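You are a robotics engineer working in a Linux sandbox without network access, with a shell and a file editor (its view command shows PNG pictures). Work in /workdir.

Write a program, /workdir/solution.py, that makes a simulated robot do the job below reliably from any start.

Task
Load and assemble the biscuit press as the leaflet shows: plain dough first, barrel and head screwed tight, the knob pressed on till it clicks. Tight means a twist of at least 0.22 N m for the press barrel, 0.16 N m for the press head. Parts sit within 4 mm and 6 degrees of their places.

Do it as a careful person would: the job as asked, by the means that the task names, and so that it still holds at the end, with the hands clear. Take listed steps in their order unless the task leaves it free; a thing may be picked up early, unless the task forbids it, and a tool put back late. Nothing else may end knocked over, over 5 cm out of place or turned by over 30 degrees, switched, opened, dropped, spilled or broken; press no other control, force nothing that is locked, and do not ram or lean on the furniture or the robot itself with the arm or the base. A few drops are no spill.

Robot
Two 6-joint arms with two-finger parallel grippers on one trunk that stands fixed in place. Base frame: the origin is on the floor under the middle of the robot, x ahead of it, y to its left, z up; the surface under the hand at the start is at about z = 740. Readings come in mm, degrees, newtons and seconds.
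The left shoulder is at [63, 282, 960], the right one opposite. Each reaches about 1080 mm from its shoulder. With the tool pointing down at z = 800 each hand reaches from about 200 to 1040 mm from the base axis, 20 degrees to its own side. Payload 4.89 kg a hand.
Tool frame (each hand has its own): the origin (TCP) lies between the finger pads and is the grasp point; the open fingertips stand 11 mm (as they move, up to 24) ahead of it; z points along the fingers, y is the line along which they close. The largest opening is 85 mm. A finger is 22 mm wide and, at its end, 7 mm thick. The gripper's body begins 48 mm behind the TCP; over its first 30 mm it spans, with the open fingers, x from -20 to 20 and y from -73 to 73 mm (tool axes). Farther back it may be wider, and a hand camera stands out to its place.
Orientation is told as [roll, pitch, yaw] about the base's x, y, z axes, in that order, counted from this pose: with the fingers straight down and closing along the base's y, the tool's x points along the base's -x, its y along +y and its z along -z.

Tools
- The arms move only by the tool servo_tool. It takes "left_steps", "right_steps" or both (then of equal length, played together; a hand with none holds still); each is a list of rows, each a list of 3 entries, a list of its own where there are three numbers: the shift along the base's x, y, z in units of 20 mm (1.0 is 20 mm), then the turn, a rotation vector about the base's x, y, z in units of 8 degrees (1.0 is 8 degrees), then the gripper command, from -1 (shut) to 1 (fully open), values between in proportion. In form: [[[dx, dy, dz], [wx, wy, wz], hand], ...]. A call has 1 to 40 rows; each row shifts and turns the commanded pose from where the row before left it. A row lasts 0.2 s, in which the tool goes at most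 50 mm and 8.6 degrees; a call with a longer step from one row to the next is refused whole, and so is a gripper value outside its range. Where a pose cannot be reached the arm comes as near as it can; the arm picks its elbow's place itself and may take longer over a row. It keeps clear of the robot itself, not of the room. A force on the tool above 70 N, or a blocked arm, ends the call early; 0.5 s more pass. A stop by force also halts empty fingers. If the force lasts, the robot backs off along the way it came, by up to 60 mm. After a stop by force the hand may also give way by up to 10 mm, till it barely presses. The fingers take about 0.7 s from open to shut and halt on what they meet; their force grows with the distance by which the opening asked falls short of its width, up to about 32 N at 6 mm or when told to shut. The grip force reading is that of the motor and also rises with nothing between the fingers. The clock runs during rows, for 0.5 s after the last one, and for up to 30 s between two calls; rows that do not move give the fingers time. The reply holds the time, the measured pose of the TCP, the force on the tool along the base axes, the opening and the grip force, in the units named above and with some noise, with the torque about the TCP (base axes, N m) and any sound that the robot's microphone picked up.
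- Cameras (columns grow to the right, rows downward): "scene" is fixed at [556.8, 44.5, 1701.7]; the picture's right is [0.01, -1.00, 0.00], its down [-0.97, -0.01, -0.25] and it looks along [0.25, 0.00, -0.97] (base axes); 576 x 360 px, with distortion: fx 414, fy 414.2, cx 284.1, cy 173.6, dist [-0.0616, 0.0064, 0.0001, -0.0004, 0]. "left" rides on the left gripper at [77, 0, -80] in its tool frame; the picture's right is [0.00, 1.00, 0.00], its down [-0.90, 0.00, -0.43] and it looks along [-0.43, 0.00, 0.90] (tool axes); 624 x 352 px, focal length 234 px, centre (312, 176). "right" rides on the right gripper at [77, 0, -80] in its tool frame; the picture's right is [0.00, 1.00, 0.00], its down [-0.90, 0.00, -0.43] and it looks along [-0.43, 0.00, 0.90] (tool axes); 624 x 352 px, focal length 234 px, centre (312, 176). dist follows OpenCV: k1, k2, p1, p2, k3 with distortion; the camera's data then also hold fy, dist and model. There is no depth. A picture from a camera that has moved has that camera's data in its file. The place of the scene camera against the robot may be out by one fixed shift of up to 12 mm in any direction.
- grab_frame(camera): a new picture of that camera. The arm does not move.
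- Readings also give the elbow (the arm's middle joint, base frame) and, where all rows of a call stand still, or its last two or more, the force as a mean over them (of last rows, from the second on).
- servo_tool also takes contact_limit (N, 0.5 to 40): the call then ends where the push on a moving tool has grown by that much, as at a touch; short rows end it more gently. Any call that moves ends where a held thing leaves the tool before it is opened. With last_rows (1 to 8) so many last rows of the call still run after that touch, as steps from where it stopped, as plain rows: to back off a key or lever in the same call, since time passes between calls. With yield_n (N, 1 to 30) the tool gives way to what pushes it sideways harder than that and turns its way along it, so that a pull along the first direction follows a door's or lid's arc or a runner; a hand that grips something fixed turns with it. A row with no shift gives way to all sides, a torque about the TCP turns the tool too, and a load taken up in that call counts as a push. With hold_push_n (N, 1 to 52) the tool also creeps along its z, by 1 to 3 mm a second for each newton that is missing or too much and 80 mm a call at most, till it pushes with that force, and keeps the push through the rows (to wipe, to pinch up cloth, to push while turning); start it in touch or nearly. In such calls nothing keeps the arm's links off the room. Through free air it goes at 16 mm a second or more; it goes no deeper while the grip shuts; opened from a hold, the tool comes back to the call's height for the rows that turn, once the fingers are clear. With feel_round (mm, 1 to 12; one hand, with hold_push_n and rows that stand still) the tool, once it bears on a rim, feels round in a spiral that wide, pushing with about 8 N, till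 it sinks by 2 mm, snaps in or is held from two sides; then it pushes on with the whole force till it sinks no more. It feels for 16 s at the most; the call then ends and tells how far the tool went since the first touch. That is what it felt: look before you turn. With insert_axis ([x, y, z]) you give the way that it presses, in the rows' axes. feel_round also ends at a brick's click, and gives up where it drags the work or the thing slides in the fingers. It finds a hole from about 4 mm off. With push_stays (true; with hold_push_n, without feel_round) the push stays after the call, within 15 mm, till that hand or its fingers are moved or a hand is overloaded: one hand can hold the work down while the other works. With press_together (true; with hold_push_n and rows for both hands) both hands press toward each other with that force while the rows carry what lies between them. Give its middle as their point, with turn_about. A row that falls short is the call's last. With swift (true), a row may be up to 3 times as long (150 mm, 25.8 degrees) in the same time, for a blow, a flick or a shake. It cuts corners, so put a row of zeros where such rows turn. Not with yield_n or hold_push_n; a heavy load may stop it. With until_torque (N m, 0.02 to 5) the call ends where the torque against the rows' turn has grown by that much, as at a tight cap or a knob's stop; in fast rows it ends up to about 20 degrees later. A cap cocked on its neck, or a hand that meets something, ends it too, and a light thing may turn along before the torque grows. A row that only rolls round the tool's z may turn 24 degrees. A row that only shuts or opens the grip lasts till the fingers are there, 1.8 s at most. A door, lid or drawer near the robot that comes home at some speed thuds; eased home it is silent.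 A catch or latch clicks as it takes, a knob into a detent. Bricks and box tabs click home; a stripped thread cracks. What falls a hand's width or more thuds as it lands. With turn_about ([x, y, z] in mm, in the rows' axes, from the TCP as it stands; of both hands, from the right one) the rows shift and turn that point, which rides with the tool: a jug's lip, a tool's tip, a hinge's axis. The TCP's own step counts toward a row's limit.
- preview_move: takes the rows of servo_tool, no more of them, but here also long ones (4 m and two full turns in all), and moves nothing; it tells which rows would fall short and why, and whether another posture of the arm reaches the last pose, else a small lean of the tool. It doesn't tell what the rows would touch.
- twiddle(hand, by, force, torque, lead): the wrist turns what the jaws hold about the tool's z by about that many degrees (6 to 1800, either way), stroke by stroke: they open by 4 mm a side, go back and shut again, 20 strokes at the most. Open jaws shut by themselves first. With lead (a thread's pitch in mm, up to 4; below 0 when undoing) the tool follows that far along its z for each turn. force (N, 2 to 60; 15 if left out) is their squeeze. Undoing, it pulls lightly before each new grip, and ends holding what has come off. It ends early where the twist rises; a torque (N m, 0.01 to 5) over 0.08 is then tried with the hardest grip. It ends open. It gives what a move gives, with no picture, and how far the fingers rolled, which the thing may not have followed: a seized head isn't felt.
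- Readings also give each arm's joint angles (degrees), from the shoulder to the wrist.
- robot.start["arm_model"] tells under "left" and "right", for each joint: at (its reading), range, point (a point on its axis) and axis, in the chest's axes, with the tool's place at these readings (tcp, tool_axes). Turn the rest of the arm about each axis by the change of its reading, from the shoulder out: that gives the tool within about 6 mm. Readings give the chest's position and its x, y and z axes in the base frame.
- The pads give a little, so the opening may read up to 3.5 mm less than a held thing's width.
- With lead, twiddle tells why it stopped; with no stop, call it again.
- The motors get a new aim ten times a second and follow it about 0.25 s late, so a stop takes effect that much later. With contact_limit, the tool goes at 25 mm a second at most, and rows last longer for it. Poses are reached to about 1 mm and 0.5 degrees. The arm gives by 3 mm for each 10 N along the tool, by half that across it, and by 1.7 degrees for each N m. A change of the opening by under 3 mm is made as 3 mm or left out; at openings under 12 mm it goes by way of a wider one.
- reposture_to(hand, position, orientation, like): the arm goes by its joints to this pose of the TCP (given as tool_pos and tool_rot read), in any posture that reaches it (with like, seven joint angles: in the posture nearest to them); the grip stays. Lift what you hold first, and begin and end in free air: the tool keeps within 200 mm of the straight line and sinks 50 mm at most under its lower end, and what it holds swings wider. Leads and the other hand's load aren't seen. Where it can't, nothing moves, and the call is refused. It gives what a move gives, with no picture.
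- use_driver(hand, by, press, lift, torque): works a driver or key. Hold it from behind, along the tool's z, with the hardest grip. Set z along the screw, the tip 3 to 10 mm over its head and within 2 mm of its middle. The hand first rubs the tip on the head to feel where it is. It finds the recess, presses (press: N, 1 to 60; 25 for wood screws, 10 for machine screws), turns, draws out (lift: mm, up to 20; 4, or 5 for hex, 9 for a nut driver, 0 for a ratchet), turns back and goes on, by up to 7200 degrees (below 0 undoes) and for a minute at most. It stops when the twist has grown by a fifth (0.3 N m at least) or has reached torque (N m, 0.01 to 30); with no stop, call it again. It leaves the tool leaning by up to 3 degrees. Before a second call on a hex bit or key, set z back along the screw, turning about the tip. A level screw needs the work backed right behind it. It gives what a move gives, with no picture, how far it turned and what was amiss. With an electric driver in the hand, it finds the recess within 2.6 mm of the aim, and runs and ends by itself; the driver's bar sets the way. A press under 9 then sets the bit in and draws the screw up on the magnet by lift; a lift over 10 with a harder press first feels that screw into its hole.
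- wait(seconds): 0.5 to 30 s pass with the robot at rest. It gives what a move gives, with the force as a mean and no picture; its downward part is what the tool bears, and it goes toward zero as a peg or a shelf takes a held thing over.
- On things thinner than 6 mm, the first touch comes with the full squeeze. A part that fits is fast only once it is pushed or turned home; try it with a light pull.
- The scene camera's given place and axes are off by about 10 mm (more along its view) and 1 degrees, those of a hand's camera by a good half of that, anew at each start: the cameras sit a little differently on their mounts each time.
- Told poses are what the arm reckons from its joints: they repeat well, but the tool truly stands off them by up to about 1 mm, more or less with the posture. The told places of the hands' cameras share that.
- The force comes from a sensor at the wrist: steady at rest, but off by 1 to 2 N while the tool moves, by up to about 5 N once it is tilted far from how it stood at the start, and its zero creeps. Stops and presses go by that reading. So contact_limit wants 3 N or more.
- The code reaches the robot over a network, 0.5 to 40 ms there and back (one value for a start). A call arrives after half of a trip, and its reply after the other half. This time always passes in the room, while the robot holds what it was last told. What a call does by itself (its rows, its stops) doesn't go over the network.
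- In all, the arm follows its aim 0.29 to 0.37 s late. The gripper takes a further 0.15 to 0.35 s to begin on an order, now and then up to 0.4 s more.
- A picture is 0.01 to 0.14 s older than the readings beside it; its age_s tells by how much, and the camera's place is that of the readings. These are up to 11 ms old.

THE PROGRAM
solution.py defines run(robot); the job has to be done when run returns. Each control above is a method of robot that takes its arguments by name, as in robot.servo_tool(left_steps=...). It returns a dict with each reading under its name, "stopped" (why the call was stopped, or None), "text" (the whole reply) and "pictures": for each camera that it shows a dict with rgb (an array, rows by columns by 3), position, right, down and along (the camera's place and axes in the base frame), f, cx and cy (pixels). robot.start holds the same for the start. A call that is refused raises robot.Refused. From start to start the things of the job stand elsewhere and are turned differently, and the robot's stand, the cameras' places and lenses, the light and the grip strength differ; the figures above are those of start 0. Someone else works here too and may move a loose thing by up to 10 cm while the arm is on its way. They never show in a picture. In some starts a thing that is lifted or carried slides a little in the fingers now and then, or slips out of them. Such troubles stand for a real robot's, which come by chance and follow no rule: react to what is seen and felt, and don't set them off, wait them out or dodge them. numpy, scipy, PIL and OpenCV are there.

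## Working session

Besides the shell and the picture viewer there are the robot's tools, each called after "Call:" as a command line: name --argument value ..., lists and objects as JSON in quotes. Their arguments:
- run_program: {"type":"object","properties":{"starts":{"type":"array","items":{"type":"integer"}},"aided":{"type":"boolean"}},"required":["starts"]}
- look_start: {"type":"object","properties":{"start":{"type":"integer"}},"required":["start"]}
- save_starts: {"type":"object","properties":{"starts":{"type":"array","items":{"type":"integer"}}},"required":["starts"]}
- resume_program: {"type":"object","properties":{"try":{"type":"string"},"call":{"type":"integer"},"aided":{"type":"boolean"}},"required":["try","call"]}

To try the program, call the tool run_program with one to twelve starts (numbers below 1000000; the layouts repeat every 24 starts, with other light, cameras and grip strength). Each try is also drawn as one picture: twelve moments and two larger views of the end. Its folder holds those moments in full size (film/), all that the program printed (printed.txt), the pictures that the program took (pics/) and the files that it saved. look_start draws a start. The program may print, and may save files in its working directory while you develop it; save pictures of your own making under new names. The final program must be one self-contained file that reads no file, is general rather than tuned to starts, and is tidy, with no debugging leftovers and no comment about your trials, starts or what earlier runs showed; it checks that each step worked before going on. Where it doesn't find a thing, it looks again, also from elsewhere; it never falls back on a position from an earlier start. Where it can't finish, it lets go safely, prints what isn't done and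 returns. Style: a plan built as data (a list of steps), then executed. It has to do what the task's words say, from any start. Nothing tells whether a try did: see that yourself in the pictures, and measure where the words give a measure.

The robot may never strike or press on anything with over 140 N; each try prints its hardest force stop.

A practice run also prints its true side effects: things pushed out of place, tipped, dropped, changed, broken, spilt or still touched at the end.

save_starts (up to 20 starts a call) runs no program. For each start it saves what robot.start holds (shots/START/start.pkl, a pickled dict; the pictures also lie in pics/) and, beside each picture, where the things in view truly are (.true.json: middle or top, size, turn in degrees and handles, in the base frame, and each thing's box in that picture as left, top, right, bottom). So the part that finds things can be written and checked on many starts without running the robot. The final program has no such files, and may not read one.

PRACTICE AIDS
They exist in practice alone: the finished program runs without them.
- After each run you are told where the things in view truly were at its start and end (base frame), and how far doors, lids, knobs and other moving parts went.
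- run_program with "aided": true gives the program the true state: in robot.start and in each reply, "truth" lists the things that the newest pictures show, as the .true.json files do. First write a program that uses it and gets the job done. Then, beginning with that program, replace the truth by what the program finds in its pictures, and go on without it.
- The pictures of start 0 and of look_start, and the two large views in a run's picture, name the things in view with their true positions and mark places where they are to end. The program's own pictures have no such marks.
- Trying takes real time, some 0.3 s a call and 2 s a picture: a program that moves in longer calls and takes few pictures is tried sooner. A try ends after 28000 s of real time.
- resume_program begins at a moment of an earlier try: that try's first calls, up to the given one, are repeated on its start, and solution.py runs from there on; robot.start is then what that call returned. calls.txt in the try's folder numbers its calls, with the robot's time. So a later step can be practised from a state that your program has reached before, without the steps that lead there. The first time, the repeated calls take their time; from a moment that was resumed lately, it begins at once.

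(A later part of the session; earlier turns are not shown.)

```bash
cd /workdir && ls dev && wc -l dev/p*.py
```

```text
base.py
build.sh
cal.pkl
col.pkl
data.py
dry.py
ed.py
good_068.py.bak
layouts.pkl
lg.sh
lib.py
mont.py
p1_core.py
p2_shapes.py
p3_vision.py
p4_finding.py
p5_crew.py
p6_steps.py
pics.py
raw.py
res.py
t_bar.py
t_bsz.py
t_cal.py
t_cal2.py
t_cal3.py
t_col.py
t_col2.py
t_dbg.py
t_det.py
t_gmm.py
t_hough.py
t_ik.py
t_knob.py
t_knob2.py
t_odds.py
t_off.py
t_ov.py
t_p.py
t_prof.py
t_prof2.py
t_rect.py
t_res.py
t_rings.py
t_show.py
t_slide.py
t_tilt.py
x_data.py
x_debug.py
x_look.py
x_profiles.py
x_res.py
x_stress.py
x_t1.py
x_t2.py
   341 dev/p1_core.py
   155 dev/p2_shapes.py
   173 dev/p3_vision.py
   321 dev/p4_finding.py
   478 dev/p5_crew.py
   470 dev/p6_steps.py
    21 dev/pics.py
  1959 total
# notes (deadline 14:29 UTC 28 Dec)
Leaflet: 1 foot,2 disc,3 barrel(screw),4 plain,5 cocoa,6 piston(boss up),7 head(screw),8 rod,9 knob.
dev/base.py = exploration lib (cat it + run() into solution.py); dev/mont.py montage -> v.png. shots/0..23 saved starts.
board top z=752, table 740. fingertip offset tip(w) in base.py verified. foot loose (2.5N), may be moved freely (no side effect).
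foot: 92 dia,27 high, collar dia 64 z+16..27, seat z+16. disc on pedestal (z792-794), grip edges w=45, release w/ tips on rim -> drops in.
barrel 49x100 symmetric; thread starts with bottom at 778, seats at 770, pitch 2.5 (~3.05 turns). running torque .03; foot slips at T=0.0113*(push+3).
pads slip at ~26N axial (grip reading 44). twiddle slow (11 s/120deg). hold_push leaves commanded pose deeper.
layout oddities: knob on side/upside down off board (4,9,12,20,22), piston tilted on edge(16,19), cocoa lying/tilted(16,20); barrel lying in 10 of 24.
rim-pressing tighten FAILS. Two-hand works (run 012): L holds barrel from top yaw -80, lifts 50; R = rv([75,0,0])@down(-90), grips collar (contact 13 ahead of TCP at collar top-2); torque up to .9 no strip; 2deg=.25Nm.
rows that ONLY roll may be 24deg. 
```

```bash
cd /workdir && cat dev/p1_core.py
```

```text
"""Loads and assembles the biscuit press with two arms.

The parts are found in the hand cameras' pictures by colour and outline. A part that lies, leans
or is far away is first stood up at a handy place. Every part is then put in from above. Lengths
are in mm, angles in degrees, forces in N, all in the base frame unless a name says otherwise.
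"""
import math
from contextlib import contextmanager
from dataclasses import dataclass, field
from functools import lru_cache
from itertools import product
from typing import Callable

import cv2
import numpy as np
from scipy.spatial.transform import Rotation


class Trouble(Exception):
    """A step did not work out; it may be tried again."""


# ---------------------------------------------------------------------------------- geometry

UP = np.array([0.0, 0.0, 1.0])
FINGERS_DOWN = np.diag([-1.0, 1.0, -1.0])


def unit(v):
    v = np.asarray(v, float)
    return v / np.maximum(np.linalg.norm(v, axis=-1, keepdims=True), 1e-9)


def norm(v):
    return np.linalg.norm(v, axis=-1)


def at_height(p, z):
    return np.array([p[0], p[1], z], float)


def heading(angle):
    return np.array([math.cos(math.radians(angle)), math.sin(math.radians(angle)), 0.0])


def azimuth(v):
    return math.degrees(math.atan2(v[1], v[0]))


def angle_between(a, b):
    return math.degrees(math.acos(np.clip(unit(a) @ unit(b), -1, 1)))


def turn(vector):
    return Rotation.from_rotvec(np.asarray(vector, float), degrees=True).as_matrix()


def turn_vector(matrix):
    return Rotation.from_matrix(matrix).as_rotvec(degrees=True)


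def swing(a, b):
    """The shortest turn that takes direction a to direction b, as a rotation vector."""
    axis = np.cross(a, b)
    if norm(axis) < 1e-9:
        axis = np.cross(a, [1.0, 0.0, 0.0] if abs(a[0]) < 0.9 else [0.0, 1.0, 0.0])
    return unit(axis) * angle_between(a, b)


def upright(yaw, lean=0.0):
    """Tool axes for fingers down; a lean tips them toward the yaw, with the camera below."""
    return turn(np.multiply.outer(yaw, UP)) @ turn(np.multiply.outer(lean, [0, -1, 0])) @ FINGERS_DOWN


def yaw_and_tilt(rot):
    tilt = swing(-UP, rot[:, 2])
    return azimuth(-(turn(-tilt) @ rot)[:, 0]), tilt


# ------------------------------------------------------------------------------- the hardware

FULL_OPENING = 85.0
LENS_PLACE = np.array([77.0, 0.0, -80.0])
LENS_SPREAD = np.array([5.0, 5.0, 5.0, 0.6, 0.6, 0.6])  # how far a camera may sit off its told place
LINK_RADIUS = 50.0
GIVE = 0.3  # mm that the arm gives along the tool for each newton
SNUGNESS = (4.85, 4.85, 4.4, 3.9)  # how much narrower than a log of dough the jaws are set, try by try
STILL = np.zeros(3)


def tip_length(opening):
    """How far the fingertips stand ahead of the TCP; they swing forward as they close."""
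    return math.sqrt(57.5 ** 2 - (opening / 2 - 5.5) ** 2) - 33.0


def hand_blocks(opening):
    """The gripper with its camera as boxes in the tool frame: (low corner, high corner)."""
    tip, half = tip_length(opening), opening / 2
    knuckle = 58 + 15 * opening / FULL_OPENING
    side = [((-11, half, tip - 14), (11, half + 8, tip)),
            ((-11, half, tip - 30), (11, half + 15, tip - 14)),
            ((-14, half, tip - 56), (14, half + 26, tip - 30)),
            ((-20, 0, -80), (20, knuckle, tip - 62))]
    other = [((lo[0], -hi[1], lo[2]), (hi[0], -lo[1], hi[2])) for lo, hi in side]
    body = [((-38, -42, -145), (38, 42, -78)),
            ((-64, -20, -145), (-38, 20, -98)),
            ((38, -8, -125), (70, 8, -88)),
            ((62, -18, -112), (104, 18, -70))]
    return np.array(side + other + body, float)


@lru_cache
def hand_points(opening):
    """Points spread over the boxes of the gripper."""
    points = []
    for lo, hi in hand_blocks(opening):
        pitch = 7.5 if hi[2] > -30 else 16
        grid = np.stack(np.meshgrid(*[np.linspace(a, b, max(2, math.ceil((b - a) / pitch) + 1))
                                      for a, b in zip(lo, hi)]), -1).reshape(-1, 3)
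        points.append(grid[((grid == lo) | (grid == hi)).any(1)])
    return np.vstack(points)


class Kinematics:
    """Closed-form joint angles of one arm in its elbow-up posture; the left is the mirrored right."""

    def __init__(self, start, side):
        model = start["arm_model"][side]
        point, axis = np.array(model["point"]), np.array(model["axis"])
        self.mirror = np.array([1.0, -1.0 if side == "left" else 1.0, 1.0])
        self.base = point[0] + start["chest position"]
        self.upper = norm(np.cross(point[3] - point[1], axis[1]))
        self.fore = norm(np.cross(point[4] - point[3], axis[1]))
        self.offset = abs((point[6] - point[0]) @ axis[1])
        self.wrist = abs((point[6] - point[4]) @ axis[5])
        self.tool = abs((model["tcp"] - point[5]) @ axis[6])
        limits = np.array(model["range"])[[0, 1, 3, 4, 5, 6]]
        self.low, self.high = limits[:, 0] + 4, limits[:, 1] - 4
        self.low[[0, 2, 4]] = -30, 16, 12  # neither swung outward, stretched, nor wrist in line

    def solve(self, pos, rot):
        """Joint angles and points along the forearm and wrist, for any stack of poses."""
        rot = rot * self.mirror * self.mirror[:, None]
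        x, z = rot[..., 0], rot[..., 2]
        centre = (pos - self.base) * self.mirror - self.tool * z
        reach = np.maximum(norm(centre[..., :2]), self.offset)
        pan = np.arctan2(centre[..., 1], centre[..., 0]) - np.arcsin(self.offset / reach)
        out = np.stack([np.cos(pan), np.sin(pan), 0 * pan], -1)
        inward = np.cross(UP, out)
        link = unit(np.cross(z, inward))
        wrist = centre - self.wrist * link - self.offset * inward
        bend = np.arccos(np.clip(((wrist ** 2).sum(-1) - self.upper ** 2 - self.fore ** 2)
                                 / (2 * self.upper * self.fore), -1, 1))
        lift = (np.arctan2((wrist * out).sum(-1), wrist[..., 2])
                - np.arctan2(self.fore * np.sin(bend), self.upper + self.fore * np.cos(bend)))
        slope = np.arctan2(-link[..., 2], (link * out).sum(-1))
        roll = np.arctan2(-(x * np.cross(z, link)).sum(-1), -(x * link).sum(-1))
        flex = np.arccos(np.clip((z * inward).sum(-1), -1, 1))
        joints = np.degrees(np.stack([pan, lift, bend, lift + bend - slope, flex, roll], -1))
        elbow = self.upper * (np.sin(lift)[..., None] * out + np.cos(lift)[..., None] * UP)
        knee = wrist + self.offset * inward
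        links = np.stack([(elbow + 3 * wrist) / 4, wrist - 35 * inward, wrist + 50 * inward,
                          knee - 38 * link, knee + 40 * link, centre - 35 * z, centre + 60 * z], -2)
        return joints, links * self.mirror + self.base

    def slack(self, pos, rot):
        """Degrees left to the nearest joint limit; below zero the pose is out of reach."""
        joints = self.solve(np.asarray(pos, float), rot)[0]
        return np.minimum(joints - self.low, self.high - joints).min(-1)

    def slack_over(self, spots, z):
        """The same with the fingers down, at a height over each of these spots."""
        return self.slack(spots[:, None] * [1, 1, 0] + z * UP, upright(np.array([-90, 0, 90]))).max(1)


class Hand:
    """One arm with its gripper and camera; turns poses into rows."""

    def __init__(self, robot, side):
        self.robot, self.side = robot, side
        self.sign = 1 if side == "left" else -1
        self.kin = Kinematics(robot.start, side)
        self.sounds = []
        self.take(robot.start)
        camera = robot.start["pictures"][side]
        self.lens_axes = np.array([camera["right"], camera["down"], camera["along"]]) @ self.rot
        self.lens_fix = np.zeros(6)  # shift and turn of the true camera against the told one
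        self.lens_trust = np.diag(1 / LENS_SPREAD)
        self.asked = min(self.opening, FULL_OPENING)
        self.hold = None

    def take(self, reply):
        get = lambda name: np.array(reply[f"{self.side}_{name}"], float)
        self.pos, self.force, self.torque = get("tool_pos"), get("contact_force"), get("torque")
        self.rot = Rotation.from_euler("xyz", get("tool_rot"), degrees=True).as_matrix() @ FINGERS_DOWN
        self.opening, self.squeeze = float(get("gripper_width")), float(get("grasp_force"))
        self.stopped = reply.get("stopped") or ""
        self.sounds += [line[6:].strip() for line in reply["text"].splitlines() if line.startswith("heard:")]

    @property
    def tips(self):
        return self.pos + self.rot[:, 2] * tip_length(self.opening)

    @property
    def load(self):
        return self.hold.thing.carried(self.pos, self.rot)

    def distance(self, points):
        """Distance from points to this gripper and its wrist."""
        blocks, local = hand_blocks(self.opening), ((points - self.pos) @ self.rot)[..., None, :]
        to_blocks = norm(np.maximum(np.maximum(blocks[:, 0] - local, local - blocks[:, 1]), 0)).min(-1)
        to_links = norm(points[..., None, :] - self.kin.solve(self.pos, self.rot)[1]).min(-1) - LINK_RADIUS
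        return np.minimum(to_blocks, to_links)

    def look(self):
        self.rest(1)
        return Picture(self.robot.grab_frame(camera=self.side)["pictures"][self.side], self)

    def play(self, steps, **options):
        """Runs (shift, turn) steps as rows; tells whether they all ran."""
        grip = float(np.clip(self.asked / FULL_OPENING * 2 - 1, -1, 1))
        rows = [[(np.asarray(shift) / 20).tolist(), (np.asarray(spin) / 8).tolist(), grip] for shift, spin in steps]
        for first in range(0, len(rows), 40):
            self.take(self.robot.servo_tool(**{self.side + "_steps": rows[first:first + 40]}, **options))
            if self.stopped:
                return False
        return True

    def rest(self, rows=3):
        self.play([(STILL, STILL)] * rows)

    def grip(self, opening):
        self.asked = min(opening, FULL_OPENING)
        self.rest(1)
        if self.stopped:
            self.rest(4)

    def preset(self, opening):
        """Sets the empty jaws a little under an opening; where they stop depends on where they come from."""
        for tries, run_up in enumerate((14, 9, 19, 11, 16, 7, 13, 21, 8, 18, 10, 15)):
            self.grip(opening + run_up)
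            self.grip(opening - 0.2 * (tries // 3))
            self.rest()
            if opening - 0.8 < self.opening <= opening:
                return

    def slip_over(self, goal, width):
        """Takes a soft thing by sliding the jaws down over it, set narrower than it is; closing them on it could dent it."""
        over, rot = at_height(goal, self.pos[2]), self.rot
        for snug in SNUGNESS:
            self.preset(width - snug)
            self.settle(over, rot)
            self.rest()
            idle = self.force[2]
            for _ in range(30):
                self.play([(max(goal[2] - self.pos[2], -2) * UP, STILL)] + [(STILL, STILL)] * 2)
                if self.pos[2] < goal[2] + 1:
                    return
                if self.force[2] - idle > 3.5:
                    break
            self.grip(width + 8)
            self.go(over, rot)
        raise Trouble("the fingers do not slide over the dough")

    def shift(self, by, stride=10.0, **options):
        count = max(1, math.ceil(norm(by) / stride))
        return self.play([(by / count, STILL)] * count, **options)

    def roll(self, by, stride=22.0, **options):
        """Turns about the tool's own axis, counterclockwise as seen from behind the hand."""
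        count = max(1, math.ceil(abs(by) / stride))
        return self.play([(STILL, -self.rot[:, 2] * by / count)] * count, **options)

    def room_to_roll(self, direction):
        angles = np.arange(5.0, 360.0, 5.0)
        slack = self.kin.slack(self.pos, turn(np.outer(angles, -direction * self.rot[:, 2])) @ self.rot)
        return angles[np.argmax(slack < 2)] - 5

    def route(self, start, goal, stride=25.0):
        """Poses along a straight line, turning the way round that the wrist allows, or None."""
        (pos0, rot0), (pos1, rot1) = start, goal
        (yaw0, tilt0), (yaw1, tilt1) = yaw_and_tilt(rot0), yaw_and_tilt(rot1)
        short = (yaw1 - yaw0 + 180) % 360 - 180
        for spin in (short, short - math.copysign(360, short)):
            count = max(1, math.ceil(max(norm(pos1 - pos0) / stride, (abs(spin) + norm(tilt1 - tilt0)) / 8.3)))
            share = np.arange(count + 1)[:, None] / count
            pos = pos0 + share * (pos1 - pos0)
            rot = turn(tilt0 + share * (tilt1 - tilt0)) @ upright(yaw0 + share[:, 0] * spin)
            joints = self.kin.solve(pos, rot)[0]
            inside = (joints > self.kin.low - 4) & (joints < self.kin.high + 3)
            if inside[1:].all() and np.abs(np.diff(joints, axis=0)).max() < 45:
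                return pos, rot
        return None

    def go(self, pos, rot, stride=25.0):
        """Moves straight through free air."""
        for _ in range(12):
            path = self.route((self.pos, self.rot), (pos, rot), stride)
            if path is None:
                raise Trouble(f"the {self.side} hand cannot reach {np.round(pos)}")
            turns = turn_vector(path[1][1:] @ path[1][:-1].transpose(0, 2, 1))
            if self.play(zip(np.diff(path[0], axis=0), turns)):
                if norm(pos - self.pos) < 2.5 and norm(turn_vector(rot @ self.rot.T)) < 2:
                    return
            elif "left the tool" not in self.stopped:
                raise Trouble(f"the {self.side} hand met something on its way")
            self.check_hold()
        raise Trouble(f"the {self.side} hand does not get to {np.round(pos)}")

    def check_hold(self):
        """The jaws close when a rigid part leaves them."""
        if self.hold and not self.hold.part.soft and abs(self.opening - self.hold.width) > 4:
            self.lose_hold()

    def lose_hold(self):
        name, self.hold = self.hold.thing.name, None
        raise Trouble(f"the {name} is not between the fingers")

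    def settle(self, pos, rot, within=0.3):
        """Nudges the tool until it reads the pose; the joints stick by about half a millimetre."""
        self.go(pos, rot, stride=10)
        for _ in range(8):
            miss, askew = pos - self.pos, turn_vector(rot @ self.rot.T)
            if norm(miss[:2]) < within and abs(miss[2]) < 0.7 and norm(askew) < 0.6:
                break
            self.play([(0.6 * miss, 0.4 * askew)])

    def feel(self, by, limit=4.0, stride=2.0):
        """Shifts until the tool bears on something; returns how much of the way is left."""
        way, goal, idle = unit(by), self.pos + by, self.force
        left = norm(by)
        for _ in range(12):
            if self.shift(way * left, stride, contact_limit=limit):
                break
            self.check_hold()
            lost_touch = "left the tool" in self.stopped
            self.rest()
            before, left = left, (goal - self.pos) @ way
            if left < 0.5 or (idle - self.force) @ way > 0.6 * limit or (before - left < 0.7 and not lost_touch):
                break
        return (goal - self.pos) @ way
```

```bash
cd /workdir && cat dev/p5_crew.py
```

```text
# ------------------------------------------------------------------------------------ handling

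@dataclass(frozen=True)
class Grip:
    width: float  # of the part between the pads
    height: float  # of the pads' contact above the part's underside
    depth: float  # how far the fingertips reach past that contact

    @property
    def reach(self):
        """From the TCP to the part's underside, with the fingers along its axis."""
        return self.height - self.depth + tip_length(self.width)


@dataclass(frozen=True)
class Part:
    seat: float  # of its underside above the foot's underside
    lean: float  # how far the hand may lean while fitting it
    fitting: list  # the grips by which it can be fitted
    moving: list  # the grips by which it can be moved or stood up
    soft: bool = False  # it takes only a light grip
    slender: bool = False  # it does not stand by itself
    rocking: float = 0.0  # a tilt from which it falls back onto its underside


PARTS = {
    "foot": Part(0, 0, [], [Grip(64.4, 22, 3.5)], rocking=45),
    "disc": Part(16, 16, [Grip(49.2, 1, 5.5), Grip(49.2, 1, 0.5)], [Grip(49.2, 1, 5.5), Grip(49.2, 1, 0.5)], rocking=60),
    "barrel": Part(18, 0, [Grip(48.8, 86, 14)], [Grip(48.8, 86, 14), *(Grip(48.8, height, 8) for height in (52, 70, 34, 16))]),
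    "plain": Part(18, 24, [Grip(40.6, 26, 8)], [Grip(40.6, 19, 6)], soft=True),
    "cocoa": Part(53, 24, [Grip(40.6, 26, 8)], [Grip(40.6, 19, 6)], soft=True),
    "piston": Part(88, 16, [Grip(22, 21, 5)], [Grip(22, 21, 5), Grip(42, 5, 3)], rocking=45),
    "head": Part(109, 0, [Grip(59.6, 8, 5)], [Grip(59.6, 8, 5), Grip(59.6, 11, 3), Grip(22, 21, 3)], rocking=45),
    "rod": Part(100, 88, [Grip(10, 96, 11), Grip(10, 85, 3.5)], [Grip(10, 85, 3.5), Grip(10, 55, 3.5)], slender=True),
    "knob": Part(198, 0, [Grip(35.7, 14, 9)], [Grip(35.7, 14, 9), Grip(35.7, 14, 4)]),
}
HOVER = 70.0
CARRY = 42.0  # the height over the board at which a load is carried
SLIDE_EVIDENCE = 0.1  # how much better a new place in the fingers has to fit the picture
SHOVE_POSES = ((0, 0), (180, 0), (0, 30), (180, -30), (180, -55))  # yaw from the way of the push, and lean
ELBOW_ROOM = 12.0  # the least gap around a thing that is set down


@dataclass
class Hold:
    """A way to hold a thing."""
    hand: Hand
    thing: Thing  # in the tool frame
    pos: np.ndarray  # of the tool as it takes the thing
    rot: np.ndarray
    width: float
    opening: float  # around the thing, before and after
    lean: float  # of the tool against the thing's axis
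    cost: float
    sight: Thing = None  # where the camera saw it last

    @property
    def part(self):
        return PARTS[self.thing.name]

    @property
    def play(self):
        """How far the thing can slide before it falls out."""
        return tip_length(self.width) - self.thing.placed(self.thing.shape.hull)[:, 2].min()

    def poses(self, underside, yaw, tilt=0.0):
        """Tool poses that put the middle of the thing's underside at a point."""
        rot = upright(yaw, tilt) @ turn(swing(self.thing.axis, -UP))
        return underside - rot @ self.thing.pos, rot


class Crew:
    """The two hands at work: looks around, moves clear of things, picks parts up and sets them down."""

    def __init__(self, robot):
        self.robot = robot
        self.hands = [Hand(robot, "left"), Hand(robot, "right")]
        self.scene = None
        self.site = None  # where the press is to be built
        self.fitted = []  # the parts that are in the foot

    def other(self, hand):
        return self.hands[hand is self.hands[0]]

    def loose(self):
        return [name for name in SEARCH_ORDER if name not in self.fitted
                and not any(hand.hold and hand.hold.thing.name == name for hand in self.hands)]

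    def seat(self, name):
        return self.known("foot").pos + PARTS[name].seat * UP

    def rim_height(self):
        """The height of the top of what is built so far."""
        return max(self.seat(name)[2] + SHAPES[name].height for name in ("foot", *self.fitted))

    def restack(self):
        """Puts the fitted parts where the foot is."""
        if self.fitted and "foot" in self.scene.things:
            self.scene.things.update({name: Thing(name, self.seat(name)) for name in self.fitted})
            self.scene.summit = at_height(self.seat("foot"), self.rim_height())

    # moving

    def clearance(self, hand, pos, rot, opening, load=None, ignore=(), en_route=False):
        """The least gap at each of a stack of poses, en route also to the other arm; below zero if out of reach."""
        points = hand_points(round(opening))
        if load is not None:
            points = np.vstack([points, load.placed(load.shape.hull), load.placed(load.shape.skin)])
        pos = np.broadcast_to(pos, rot.shape[:-1])
        result = np.full(len(rot), -99.0)
        near = hand.kin.slack(pos, rot) > (-4 if en_route else 1)
        for chosen, radius in ((hand.kin.solve(pos[near], rot[near])[1], LINK_RADIUS),
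                               (points @ rot[near].transpose(0, 2, 1) + pos[near, None], 0)):
            gap = np.minimum(self.scene.gap(chosen, ignore, radius + 30) - radius,
                             4 * (chosen[..., 2] - radius - self.scene.floor(chosen, margin=5)))
            if en_route:
                gap = np.minimum(gap, self.other(hand).distance(chosen) - radius)
            result[near] = np.minimum(result[near] if radius == 0 else 99, gap.min(-1))
        return result

    def way(self, hand, pos, rot):
        """The stops of a way to a pose that is clear of everything and climbs the least, or None."""
        load = hand.hold.thing if hand.hold else None
        opening = hand.opening if load else max(hand.opening, hand.asked)
        gaps = lambda poses: self.clearance(hand, *poses, opening, load, en_route=True)
        ends = [(hand.pos, hand.rot), (pos, rot)]
        at_ends = gaps([np.array(values) for values in zip(*ends)]) - 2
        level = max(hand.pos[2], pos[2], 930 if load is None and norm((pos - hand.pos)[:2]) > 150 else 0)
        detours = sorted(product((0, 30, 60, 100, 150, 200), (0, 60, 130)), key=sum) + [(pos[2] - level, 0)]
        for wanted, (lift, pull) in product((18, 6, 2), detours):
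            overhead = [(at_height(p - pull * unit(at_height(p - hand.kin.base, 0)), level + lift), r) for p, r in ends]
            stops = [ends[0], *overhead, ends[1]]
            legs = [hand.route(a, b) for a, b in zip(stops, stops[1:])]
            needed = np.minimum((at_ends[0], at_ends.min() if norm(pos - hand.pos) < 40 else wanted, at_ends[1]), wanted)
            if all(leg is not None and gaps(leg).min() >= margin for leg, margin in zip(legs, needed)):
                return [stop for stop, before in zip(stops[1:], stops) if norm(stop[0] - before[0]) > 0.5 or stop is overhead[1]]
        return None

    def travel(self, hand, pos, rot):
        stops = self.way(hand, pos, rot)
        if stops is None:
            raise Trouble(f"the {hand.side} hand has no free way to {np.round(pos)}")
        for stop in stops:
            hand.go(*stop, stride=25 if hand.hold else 40)
        hand.check_hold()

    def carry(self, hand, pos, rot):
        """Takes a load to a pose, low and around other things for as much of the way as there is a lane."""
        def free(start, goal):
            leg = hand.route(start, goal)
            gap = lambda sag: self.clearance(hand, leg[0] - sag * UP, leg[1], hand.opening, hand.hold.thing, en_route=True)[1:].min()
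            return leg is not None and gap(0) > 10 and gap(min(hand.hold.play, 22)) > 0

        stages = [at_height(pos + back * heading(angle), min(hand.pos[2], pos[2]))
                  for back in (80, 130, 190) for angle in range(0, 360, 30) if back < norm((pos - hand.pos)[:2]) - 20]
        for stage in sorted(stages, key=lambda stage: norm(stage - hand.pos) + 2 * norm(stage - pos)):
            if free((hand.pos, hand.rot), (stage, rot)) and free((at_height(stage, pos[2]), rot), (pos, rot)):
                hand.go(stage, rot)
                break
        self.travel(hand, pos, rot)

    def park(self, hand):
        middle = self.scene.board.pos[1]
        pos = np.array([500.0, np.clip(hand.sign * 420.0, middle - 450, middle + 290), 1060.0])
        if norm(hand.pos - pos) > 10:
            self.travel(hand, pos, upright(0))

    # looking

    def views(self, hand, poses):
        self.park(self.other(hand))
        hand.asked = FULL_OPENING
        pictures = []
        for pos, rot in poses:
            pos = np.array(pos, float)
            if self.clearance(hand, pos, rot[None], FULL_OPENING)[0] > 20:
                self.travel(hand, pos, rot)
                pictures.append(hand.look())
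        return pictures

    def overview(self):
        (x, y, _), pictures = self.scene.board.pos, []
        for hand in sorted(self.hands, key=lambda hand: -hand.pos[0]):
            side, over = hand.sign, (min(x - 40, 780), 0.7 * y + 110 * hand.sign)
            pictures += self.views(hand, [((x - 110, y + 150 * side, 1080), upright(0, 12)),
                                          ((*over, 1020), upright(90 * side)),
                                          ((*over, 1020), upright(-90 * side)),
                                          ((*over, 940), upright(-140 * side)),
                                          ((x - 80, y + 280 * side, 960), upright(0, 12))])
        return pictures

    def find_the_board(self):
        pictures = [Picture(self.robot.start["pictures"][hand.side], hand) for hand in self.hands]
        for height, lean in ((1100, 10), (1160, 20), (None, None)):
            board = find_board(pictures)
            if board:
                self.scene = Scene(board)
                return
            for hand in self.hands if height else ():
                hand.go(np.array([620.0, 250.0 * hand.sign, height]), upright(0, lean))
                pictures.append(hand.look())
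        raise Trouble("the board is not in sight")

    def survey(self):
        """Finds all loose things; the first time also the board and the cameras' true places."""
        if self.scene is None:
            self.find_the_board()
        scene, pictures = self.scene, self.overview()
        fresh = not scene.white
        if fresh:
            scene.calibrate(pictures, self.hands)
        self.search(self.loose(), pictures)
        if fresh:
            crisp = [thing for thing in scene.others() if thing.name in ("foot", "head", "piston", "disc", "barrel") and thing.tilt < 2]
            adjust([scene.board, *crisp], pictures, scene.others(), lambda thing: standing_at(round(thing.pos[2]))(thing),
                   (3, 2, 1.5, 1.5), self.hands)
        for hand in self.hands:
            missing = [name for name in self.loose() if name not in scene.things]
            if missing:
                x, y, _ = scene.board.pos
                pictures += self.views(hand, [((x + ahead, y + aside * hand.sign, 925), upright(yaw * hand.sign, 15))
                                              for aside in (80, 230, 370) for ahead, yaw in ((-130, -30), (0, 30))])
                self.search(missing, pictures)

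    def search(self, names, pictures):
        """Finds these things anew; those that are plain to see come first, so that no other is taken for them."""
        for name in [*names, *self.fitted * ("foot" in names)]:
            self.scene.things.pop(name, None)
        for least, name in product((SURE_MATCH, GOOD_MATCH)[len(names) == 1:], sorted(names, key=SEARCH_ORDER.index)):
            if name not in self.scene.things:
                self.scene.search(name, pictures, GOOD_MATCH if name in ("foot", "holder") else least)
                self.restack()

    def known(self, name):
        if name not in self.scene.things:
            raise Trouble(f"the {name} is not in sight")
        return self.scene.things[name]

    def viewpoints(self, hand, thing):
        """Two close, slanting views of a thing from different sides."""
        yaw, lean, back = np.array(list(product(range(-165, 180, 15), (10, 30), (0, 45, 90)))).T
        rot = upright(yaw, lean)
        sight = rot @ hand.lens_axes[2]
        eye = thing.middle - (140 + back[:, None] + thing.shape.extent) * sight
        pos, skin = eye - rot @ LENS_PLACE, thing.placed(thing.shape.skin[::4])
        usable = np.flatnonzero(self.clearance(hand, pos, rot, FULL_OPENING) > 22)
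        if not len(usable):
            return []
        hidden = np.array([sum(other.hides(skin, eye[k], 0).mean() for other in self.scene.others(thing.name)) for k in usable])
        merit = (0.6 * lean - 0.08 * np.abs(yaw) - 0.6 * back)[usable] - 60 * hidden
        apart = np.degrees(np.arccos(np.clip(sight[usable] @ sight[usable].T, -1, 1)))
        pairs = merit + merit[:, None] + np.minimum(apart, 80)
        return [(pos[k], rot[k]) for k in usable[list(np.unravel_index(pairs.argmax(), pairs.shape))]]

    def close_views(self, thing):
        for hand in sorted(self.hands, key=lambda hand: norm(thing.pos - hand.kin.base) + 0.1 * norm(thing.pos - hand.pos)):
            poses = self.viewpoints(hand, thing)
            if poses:
                return self.views(hand, poses)
        raise Trouble(f"no camera gets near the {thing.name}")

    def inspect(self, name):
        """Looks closely at a thing, and at the whole table again if it or a neighbour has been moved."""
        scene, pictures = self.scene, self.close_views(self.known(name))
        self.search([name], pictures)
        if name not in scene.things or any(scene.gone(other, pictures) for other in scene.others(name, *self.fitted)):
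            self.survey()
            self.search([name], self.close_views(self.known(name)))
        return self.known(name)

    # picking up and setting down

    def holds(self, thing, grips, leans):
        """All ways to take a thing that are within reach and clear of its neighbours, best first."""
        yaw, lean = np.array(list(product(azimuth(thing.axis) * (thing.tilt > 3) + np.arange(0, 360, 15), leans))).T
        rot = turn(swing(UP, thing.axis)) @ upright(yaw, lean)
        slant = np.degrees(np.arccos(np.clip(-rot[:, 2, 2], -1, 1)))
        usable = (slant < 66) & (np.abs(rot[:, 2, 1]) < 0.13)
        if PARTS[thing.name].soft:
            usable &= np.abs(lean) >= 15  # square fingertips would land on it, slanting ones slide past
        rot, slant, lean, found = rot[usable], slant[usable], lean[usable], []
        for hand, (rank, grip) in product(self.hands, enumerate(grips)):
            pos = thing.pos + grip.height * thing.axis + (grip.depth - tip_length(grip.width)) * rot[:, :, 2]
            best = self.clearance(hand, pos, rot, grip.width, ignore=[thing.name]) > 1
            for play in (8.0, 4.0):
                opening, trying = min(grip.width + 2 * play, FULL_OPENING), np.flatnonzero(best)
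                above = pos[trying] + np.array([0, 0.2, 0.45, 0.7, 1])[:, None, None] * HOVER * UP
                gap = np.min([self.clearance(hand, p, rot[trying], opening, ignore=[thing.name]) for p in above], 0)
                own = thing.distance(hand_points(round(opening)) @ rot[trying].transpose(0, 2, 1) + above[..., None, :]).min((0, 2), initial=9)
                for k, room in zip(trying[(gap > 1.5) & (own > 1)], gap[(gap > 1.5) & (own > 1)]):
                    best[k] &= room < 4
                    cost = (max(slant[k], abs(lean[k])) + 4 * max(0, 9 - room) + 2 * (8 - play) + 2 * rank
                            + 0.02 * norm(hand.pos - pos[k]) + 0.02 * norm(turn_vector(rot[k] @ FINGERS_DOWN)))
                    found.append(Hold(hand, thing.seen_from(pos[k], rot[k]), pos[k], rot[k], grip.width, opening, lean[k], cost))
        return sorted(found, key=lambda hold: hold.cost)

    def approach(self, hand, pos, rot, opening):
        """Brings an empty hand over a pose, if it has a free way there."""
        self.park(self.other(hand))
        hand.asked = opening
        if self.way(hand, pos + HOVER * UP, rot) is None:
            return False
        self.travel(hand, pos + HOVER * UP, rot)
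        return True

    def pick(self, hold):
        """Takes a thing with the hand that hovers over it, and lifts it."""
        hand, scene = hold.hand, self.scene
        thing = scene.things[hold.thing.name]
        picture, before = hand.look(), thing.pos.copy()
        adjust([thing], [picture], [scene.board, *scene.others()], only_shifted, (4, 2, 1.5))
        if norm(thing.pos - before) > 4 or scene.match(thing, [picture]) < GOOD_MATCH:
            raise Trouble(f"the {thing.name} is no longer where it was seen")
        pos = hold.pos + thing.pos - before
        hand.go(pos + 36 * UP, hold.rot)
        if hold.part.soft:
            hand.slip_over(pos, hold.width)
        elif hand.feel(pos - hand.pos, limit=5, stride=4) > 2.5:
            raise Trouble(f"the fingers met something at the {thing.name}")
        else:
            hand.settle(pos, hold.rot)
            hand.grip(0)
        held = hold.thing = hold.thing.carried(pos, hold.rot).seen_from(hand.pos, hand.rot)
        held.nudge(held.middle * [0, -1, 0], swing(held.axis, held.axis * [1, 0, 1]))  # the pads square it up
        hand.hold = hold
        del scene.things[thing.name]
        hand.check_hold()
        hold.sight = held.copy() if hold.part.slender else self.sight_of_load(hand.look(), held)
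        lowest = thing.placed(thing.shape.hull)[:, 2].min()
        hand.go(hand.pos + max(BOARD_TOP + CARRY - lowest, 20) * UP, hold.rot, stride=10)
        self.follow_load(hand, hand.look())

    def sight_of_load(self, picture, near):
        """Where a picture shows a held thing that is near this place; both in the tool frame."""
        expected = near.carried(picture.tool_pos, picture.tool_rot)
        frame = np.kron(np.eye(2), picture.tool_rot.T) / np.array([2, 0.3, 4, 0.3, 4, 0.3])[:, None]
        between_pads = lambda thing: (frame, frame @ np.r_[expected.middle - thing.middle, swing(thing.axis, expected.axis)])
        thing = expected.copy()
        adjust([thing], [picture], [], between_pads, (8, 5, 3, 2, 1.5))
        return thing.seen_from(picture.tool_pos, picture.tool_rot)

    def follow_load(self, hand, picture):
        """Checks that the held thing is still there, and keeps track of it if it has slid in the fingers."""
        hand.check_hold()
        hold, sights = hand.hold, []
        if hold.part.soft and self.scene.colour_share(hand.load, picture) < 0.5:
            hand.lose_hold()
        shown = lambda sight: self.scene.outline(sight.carried(picture.tool_pos, picture.tool_rot), [picture])
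        for slid in np.arange(0, hold.play, 4):
            near = hold.sight.copy()
            near.nudge(slid * unit(-hand.rot[2] * [1, 0, 1]))
            sight = self.sight_of_load(picture, near)
            sights.append((shown(sight) - 0.002 * slid, sight))
        merit, now = max(sights, key=lambda pair: pair[0])
        if merit > shown(hold.sight) + SLIDE_EVIDENCE:
            hold.thing.nudge(now.middle - hold.sight.middle, swing(hold.sight.axis, now.axis))
            hold.sight = now

    def release(self, hand, opening=None):
        hold, hand.hold = hand.hold, None
        hand.grip(opening or hold.opening)

    def places(self, hold, spots, tilt):
        """The best tool pose that sets a held thing down at one of these spots, or None."""
        hand, load = hold.hand, hold.thing
        yaw, sign = np.array(list(product(range(-180, 180, 15), (-1, 1) if tilt else (1,)))).T
        pos, rot = hold.poses(STILL, yaw, sign * tilt)
        points = load.placed(load.shape.hull) @ rot.transpose(0, 2, 1)
        pos = -(rot @ load.middle) * [1, 1, 0] - points[..., 2].min(1)[:, None] * UP
        for spot in spots:
            gap = np.min([self.clearance(hand, spot + pos + height * UP, rot, opening, carried, [load.name])
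                          for height, opening, carried in ((0, hold.width, None), (0, hold.opening, None), (5, hold.width, load),
                                                           (HOVER / 2, hold.opening, load), (HOVER, hold.opening, load))], 0)
            if gap.max() > 3:
                toward_arm = rot @ load.axis @ unit((hand.kin.base - spot) * [1, 1, 0])
                best = np.argmax(np.minimum(gap, 12) - 99 * (gap <= 3) + 10 * toward_arm - 0.01 * norm(turn_vector(rot @ hold.rot.T)))
                return spot + pos[best], rot[best]
        return None

    def set_down(self, hand, spots, tilt=0.0):
        """Sets the held thing down at this tilt, or at another if it has shifted too far in the fingers for that."""
        name = hand.hold.thing.name
        for looked in (False, True):
            tilts = (tilt, tilt + 12, 180 - hand.hold.thing.tilt, 90)
            place = next(filter(None, (self.places(hand.hold, spots, tilt) for tilt in tilts)), None)
            if place is None:
                raise Trouble(f"there is no free place for the {name}")
            pos, rot = place
            self.carry(hand, pos + 40 * UP, rot)
            if not looked:
                self.follow_load(hand, hand.look())
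        hand.feel(-32 * UP, limit=4, stride=4)
        hand.feel((pos[2] - (1 if hand.hold.part.soft else 5) - hand.pos[2]) * UP, limit=3)
        self.scene.things[name] = hand.load
        if name in TWO_ENDED:
            self.scene.tops[name] = hand.load.axis + 0.3 * UP
        self.release(hand)
        hand.go(hand.pos + HOVER * UP, rot, stride=15)

    def handy_spots(self, hands, name):
        """Roomy places on the board near these hands and away from the press, the best first."""
        spots = self.scene.spots(name)
        room = np.min([np.full(len(spots), 50), *self.scene.room(name, spots).values()], 0)
        wish = np.array([self.scene.board.pos[0] - 90, 170 * np.mean([hand.sign for hand in hands]), BOARD_TOP])
        crowding = 0 if self.site is None else np.maximum(140 - norm(spots - self.site), 0)
        strain = sum(5 * np.maximum(15 - hand.kin.slack_over(spots, 940), 0) for hand in hands)
        order = np.argsort(0.15 * norm(spots - wish) + crowding + strain - room)
        return spots[order[room[order] > ELBOW_ROOM]][:240:12]

    def relocate(self, thing, spots=None, takers=()):
        """Stands a thing up at a place handy also for the takers, or else lays it there with its top toward the arm."""
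        part = PARTS[thing.name]
        holds = self.holds(thing, part.fitting if part.soft and thing.tilt < 45 else part.moving, np.arange(-135, 136, 15))
        for tilt in [90] if part.slender else sorted({0, part.rocking, 90 * (thing.tilt > 45)}):
            for hold in [hold for hold in holds if abs(hold.lean) - tilt < 66][:30]:
                choice = self.handy_spots({hold.hand, *takers}, thing.name) if spots is None else spots
                if self.places(hold, choice, tilt) and self.approach(hold.hand, hold.pos, hold.rot, hold.opening):
                    self.pick(hold)
                    self.set_down(hold.hand, choice, tilt)
                    return
        self.shove(thing)

    def shoves(self, thing):
        """The ways to push a thing clear of its neighbours: (merit, (hand, start, rot, shift))."""
        scene, skin = self.scene, thing.placed(np.vstack([thing.shape.hull, thing.shape.skin]))
        low = skin[:, 2].min()
        for angle, length in product(range(0, 360, 15), (25, 50)):
            way = heading(angle)
            track = np.linspace(0, length, 6)[:, None] * way
            room = scene.gap(skin + track[:, None], [thing.name], 40).min(1)
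            falls = low > BOARD_TOP + 3 or (scene.floor(skin + track[-1]) < scene.floor(skin)).mean() > 0.1
            if falls or room.min() < min(room[0], 3) - 1.5:
                continue
            behind = thing.middle - way * (((thing.middle - skin) @ way).max() + 16)
            for hand, (spin, lean), share in product(self.hands, SHOVE_POSES, (0.2, 0.45, 0.7)):
                rot = upright(angle + spin, lean)
                start = at_height(behind, low + max(share * np.ptp(skin[:, 2]), 2)) - rot[:, 2] * tip_length(0)
                poses = start + np.vstack([track, HOVER / 2 * UP, HOVER * UP])
                gap = self.clearance(hand, poses, np.array([rot] * len(poses)), 0, ignore=[thing.name]).min()
                if gap > 3:
                    yield room[-1] + 0.1 * (length - abs(lean)) + min(gap, 10) - 5 * share, (hand, start, rot, track[-1] + 5 * way)

    def shove(self, thing):
        """Pushes a thing that no hand can take into the open, with the shut fingers."""
        for hand, start, rot, shift in best_of(self.shoves(thing), 20):
            if self.approach(hand, start, rot, 0):
                if hand.feel(-HOVER * UP, limit=4, stride=4) < 2.5:
                    hand.feel(shift, limit=6, stride=3)
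                    thing.nudge((hand.pos - start) * [0.9, 0.9, 0])
                hand.go(hand.pos - 4 * unit(shift) + HOVER * UP, rot, stride=15)
                return
        raise Trouble(f"there is no way to take the {thing.name}")

    def pose_at_press(self, hold, rise):
        """A tool pose that has the held thing upright, so high over its seat, or None."""
        name = hold.thing.name
        pos, rot = hold.poses(self.seat(name), np.arange(-180, 180, 15))
        heights = (rise, rise + 15)
        gap = np.min([self.clearance(hold.hand, pos + h * UP, rot, hold.opening, ignore=[name, "foot", *self.fitted]) for h in heights], 0)
        slack = np.min([hold.hand.kin.slack(pos + h * UP, rot) for h in heights], 0)
        best = np.argmax(np.minimum(gap, 25) + np.minimum(slack, 15) - 0.02 * norm(turn_vector(rot @ hold.rot.T)))
        return (pos[best] + rise * UP, rot[best]) if gap[best] > 5 else None

    def fetch(self, name, rise, takers=()):
        """Picks a part up the way that it is fitted, with one of the takers if any are named; may first stand it up."""
        part = PARTS[name]
        for _ in range(6):
            thing = self.inspect(name)
            if thing.tilt < 5 or part.slender:
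                holds = self.holds(thing, part.fitting, np.arange(-part.lean, part.lean + 1, 8))
                for hold in [hold for hold in holds if hold.hand in (takers or self.hands)][:30]:
                    if self.pose_at_press(hold, rise) and self.approach(hold.hand, hold.pos, hold.rot, hold.opening):
                        self.pick(hold)
                        return hold.hand
            self.relocate(thing, takers=takers if thing.tilt < 5 else ())
        raise Trouble(f"the {name} does not stay upright")
```

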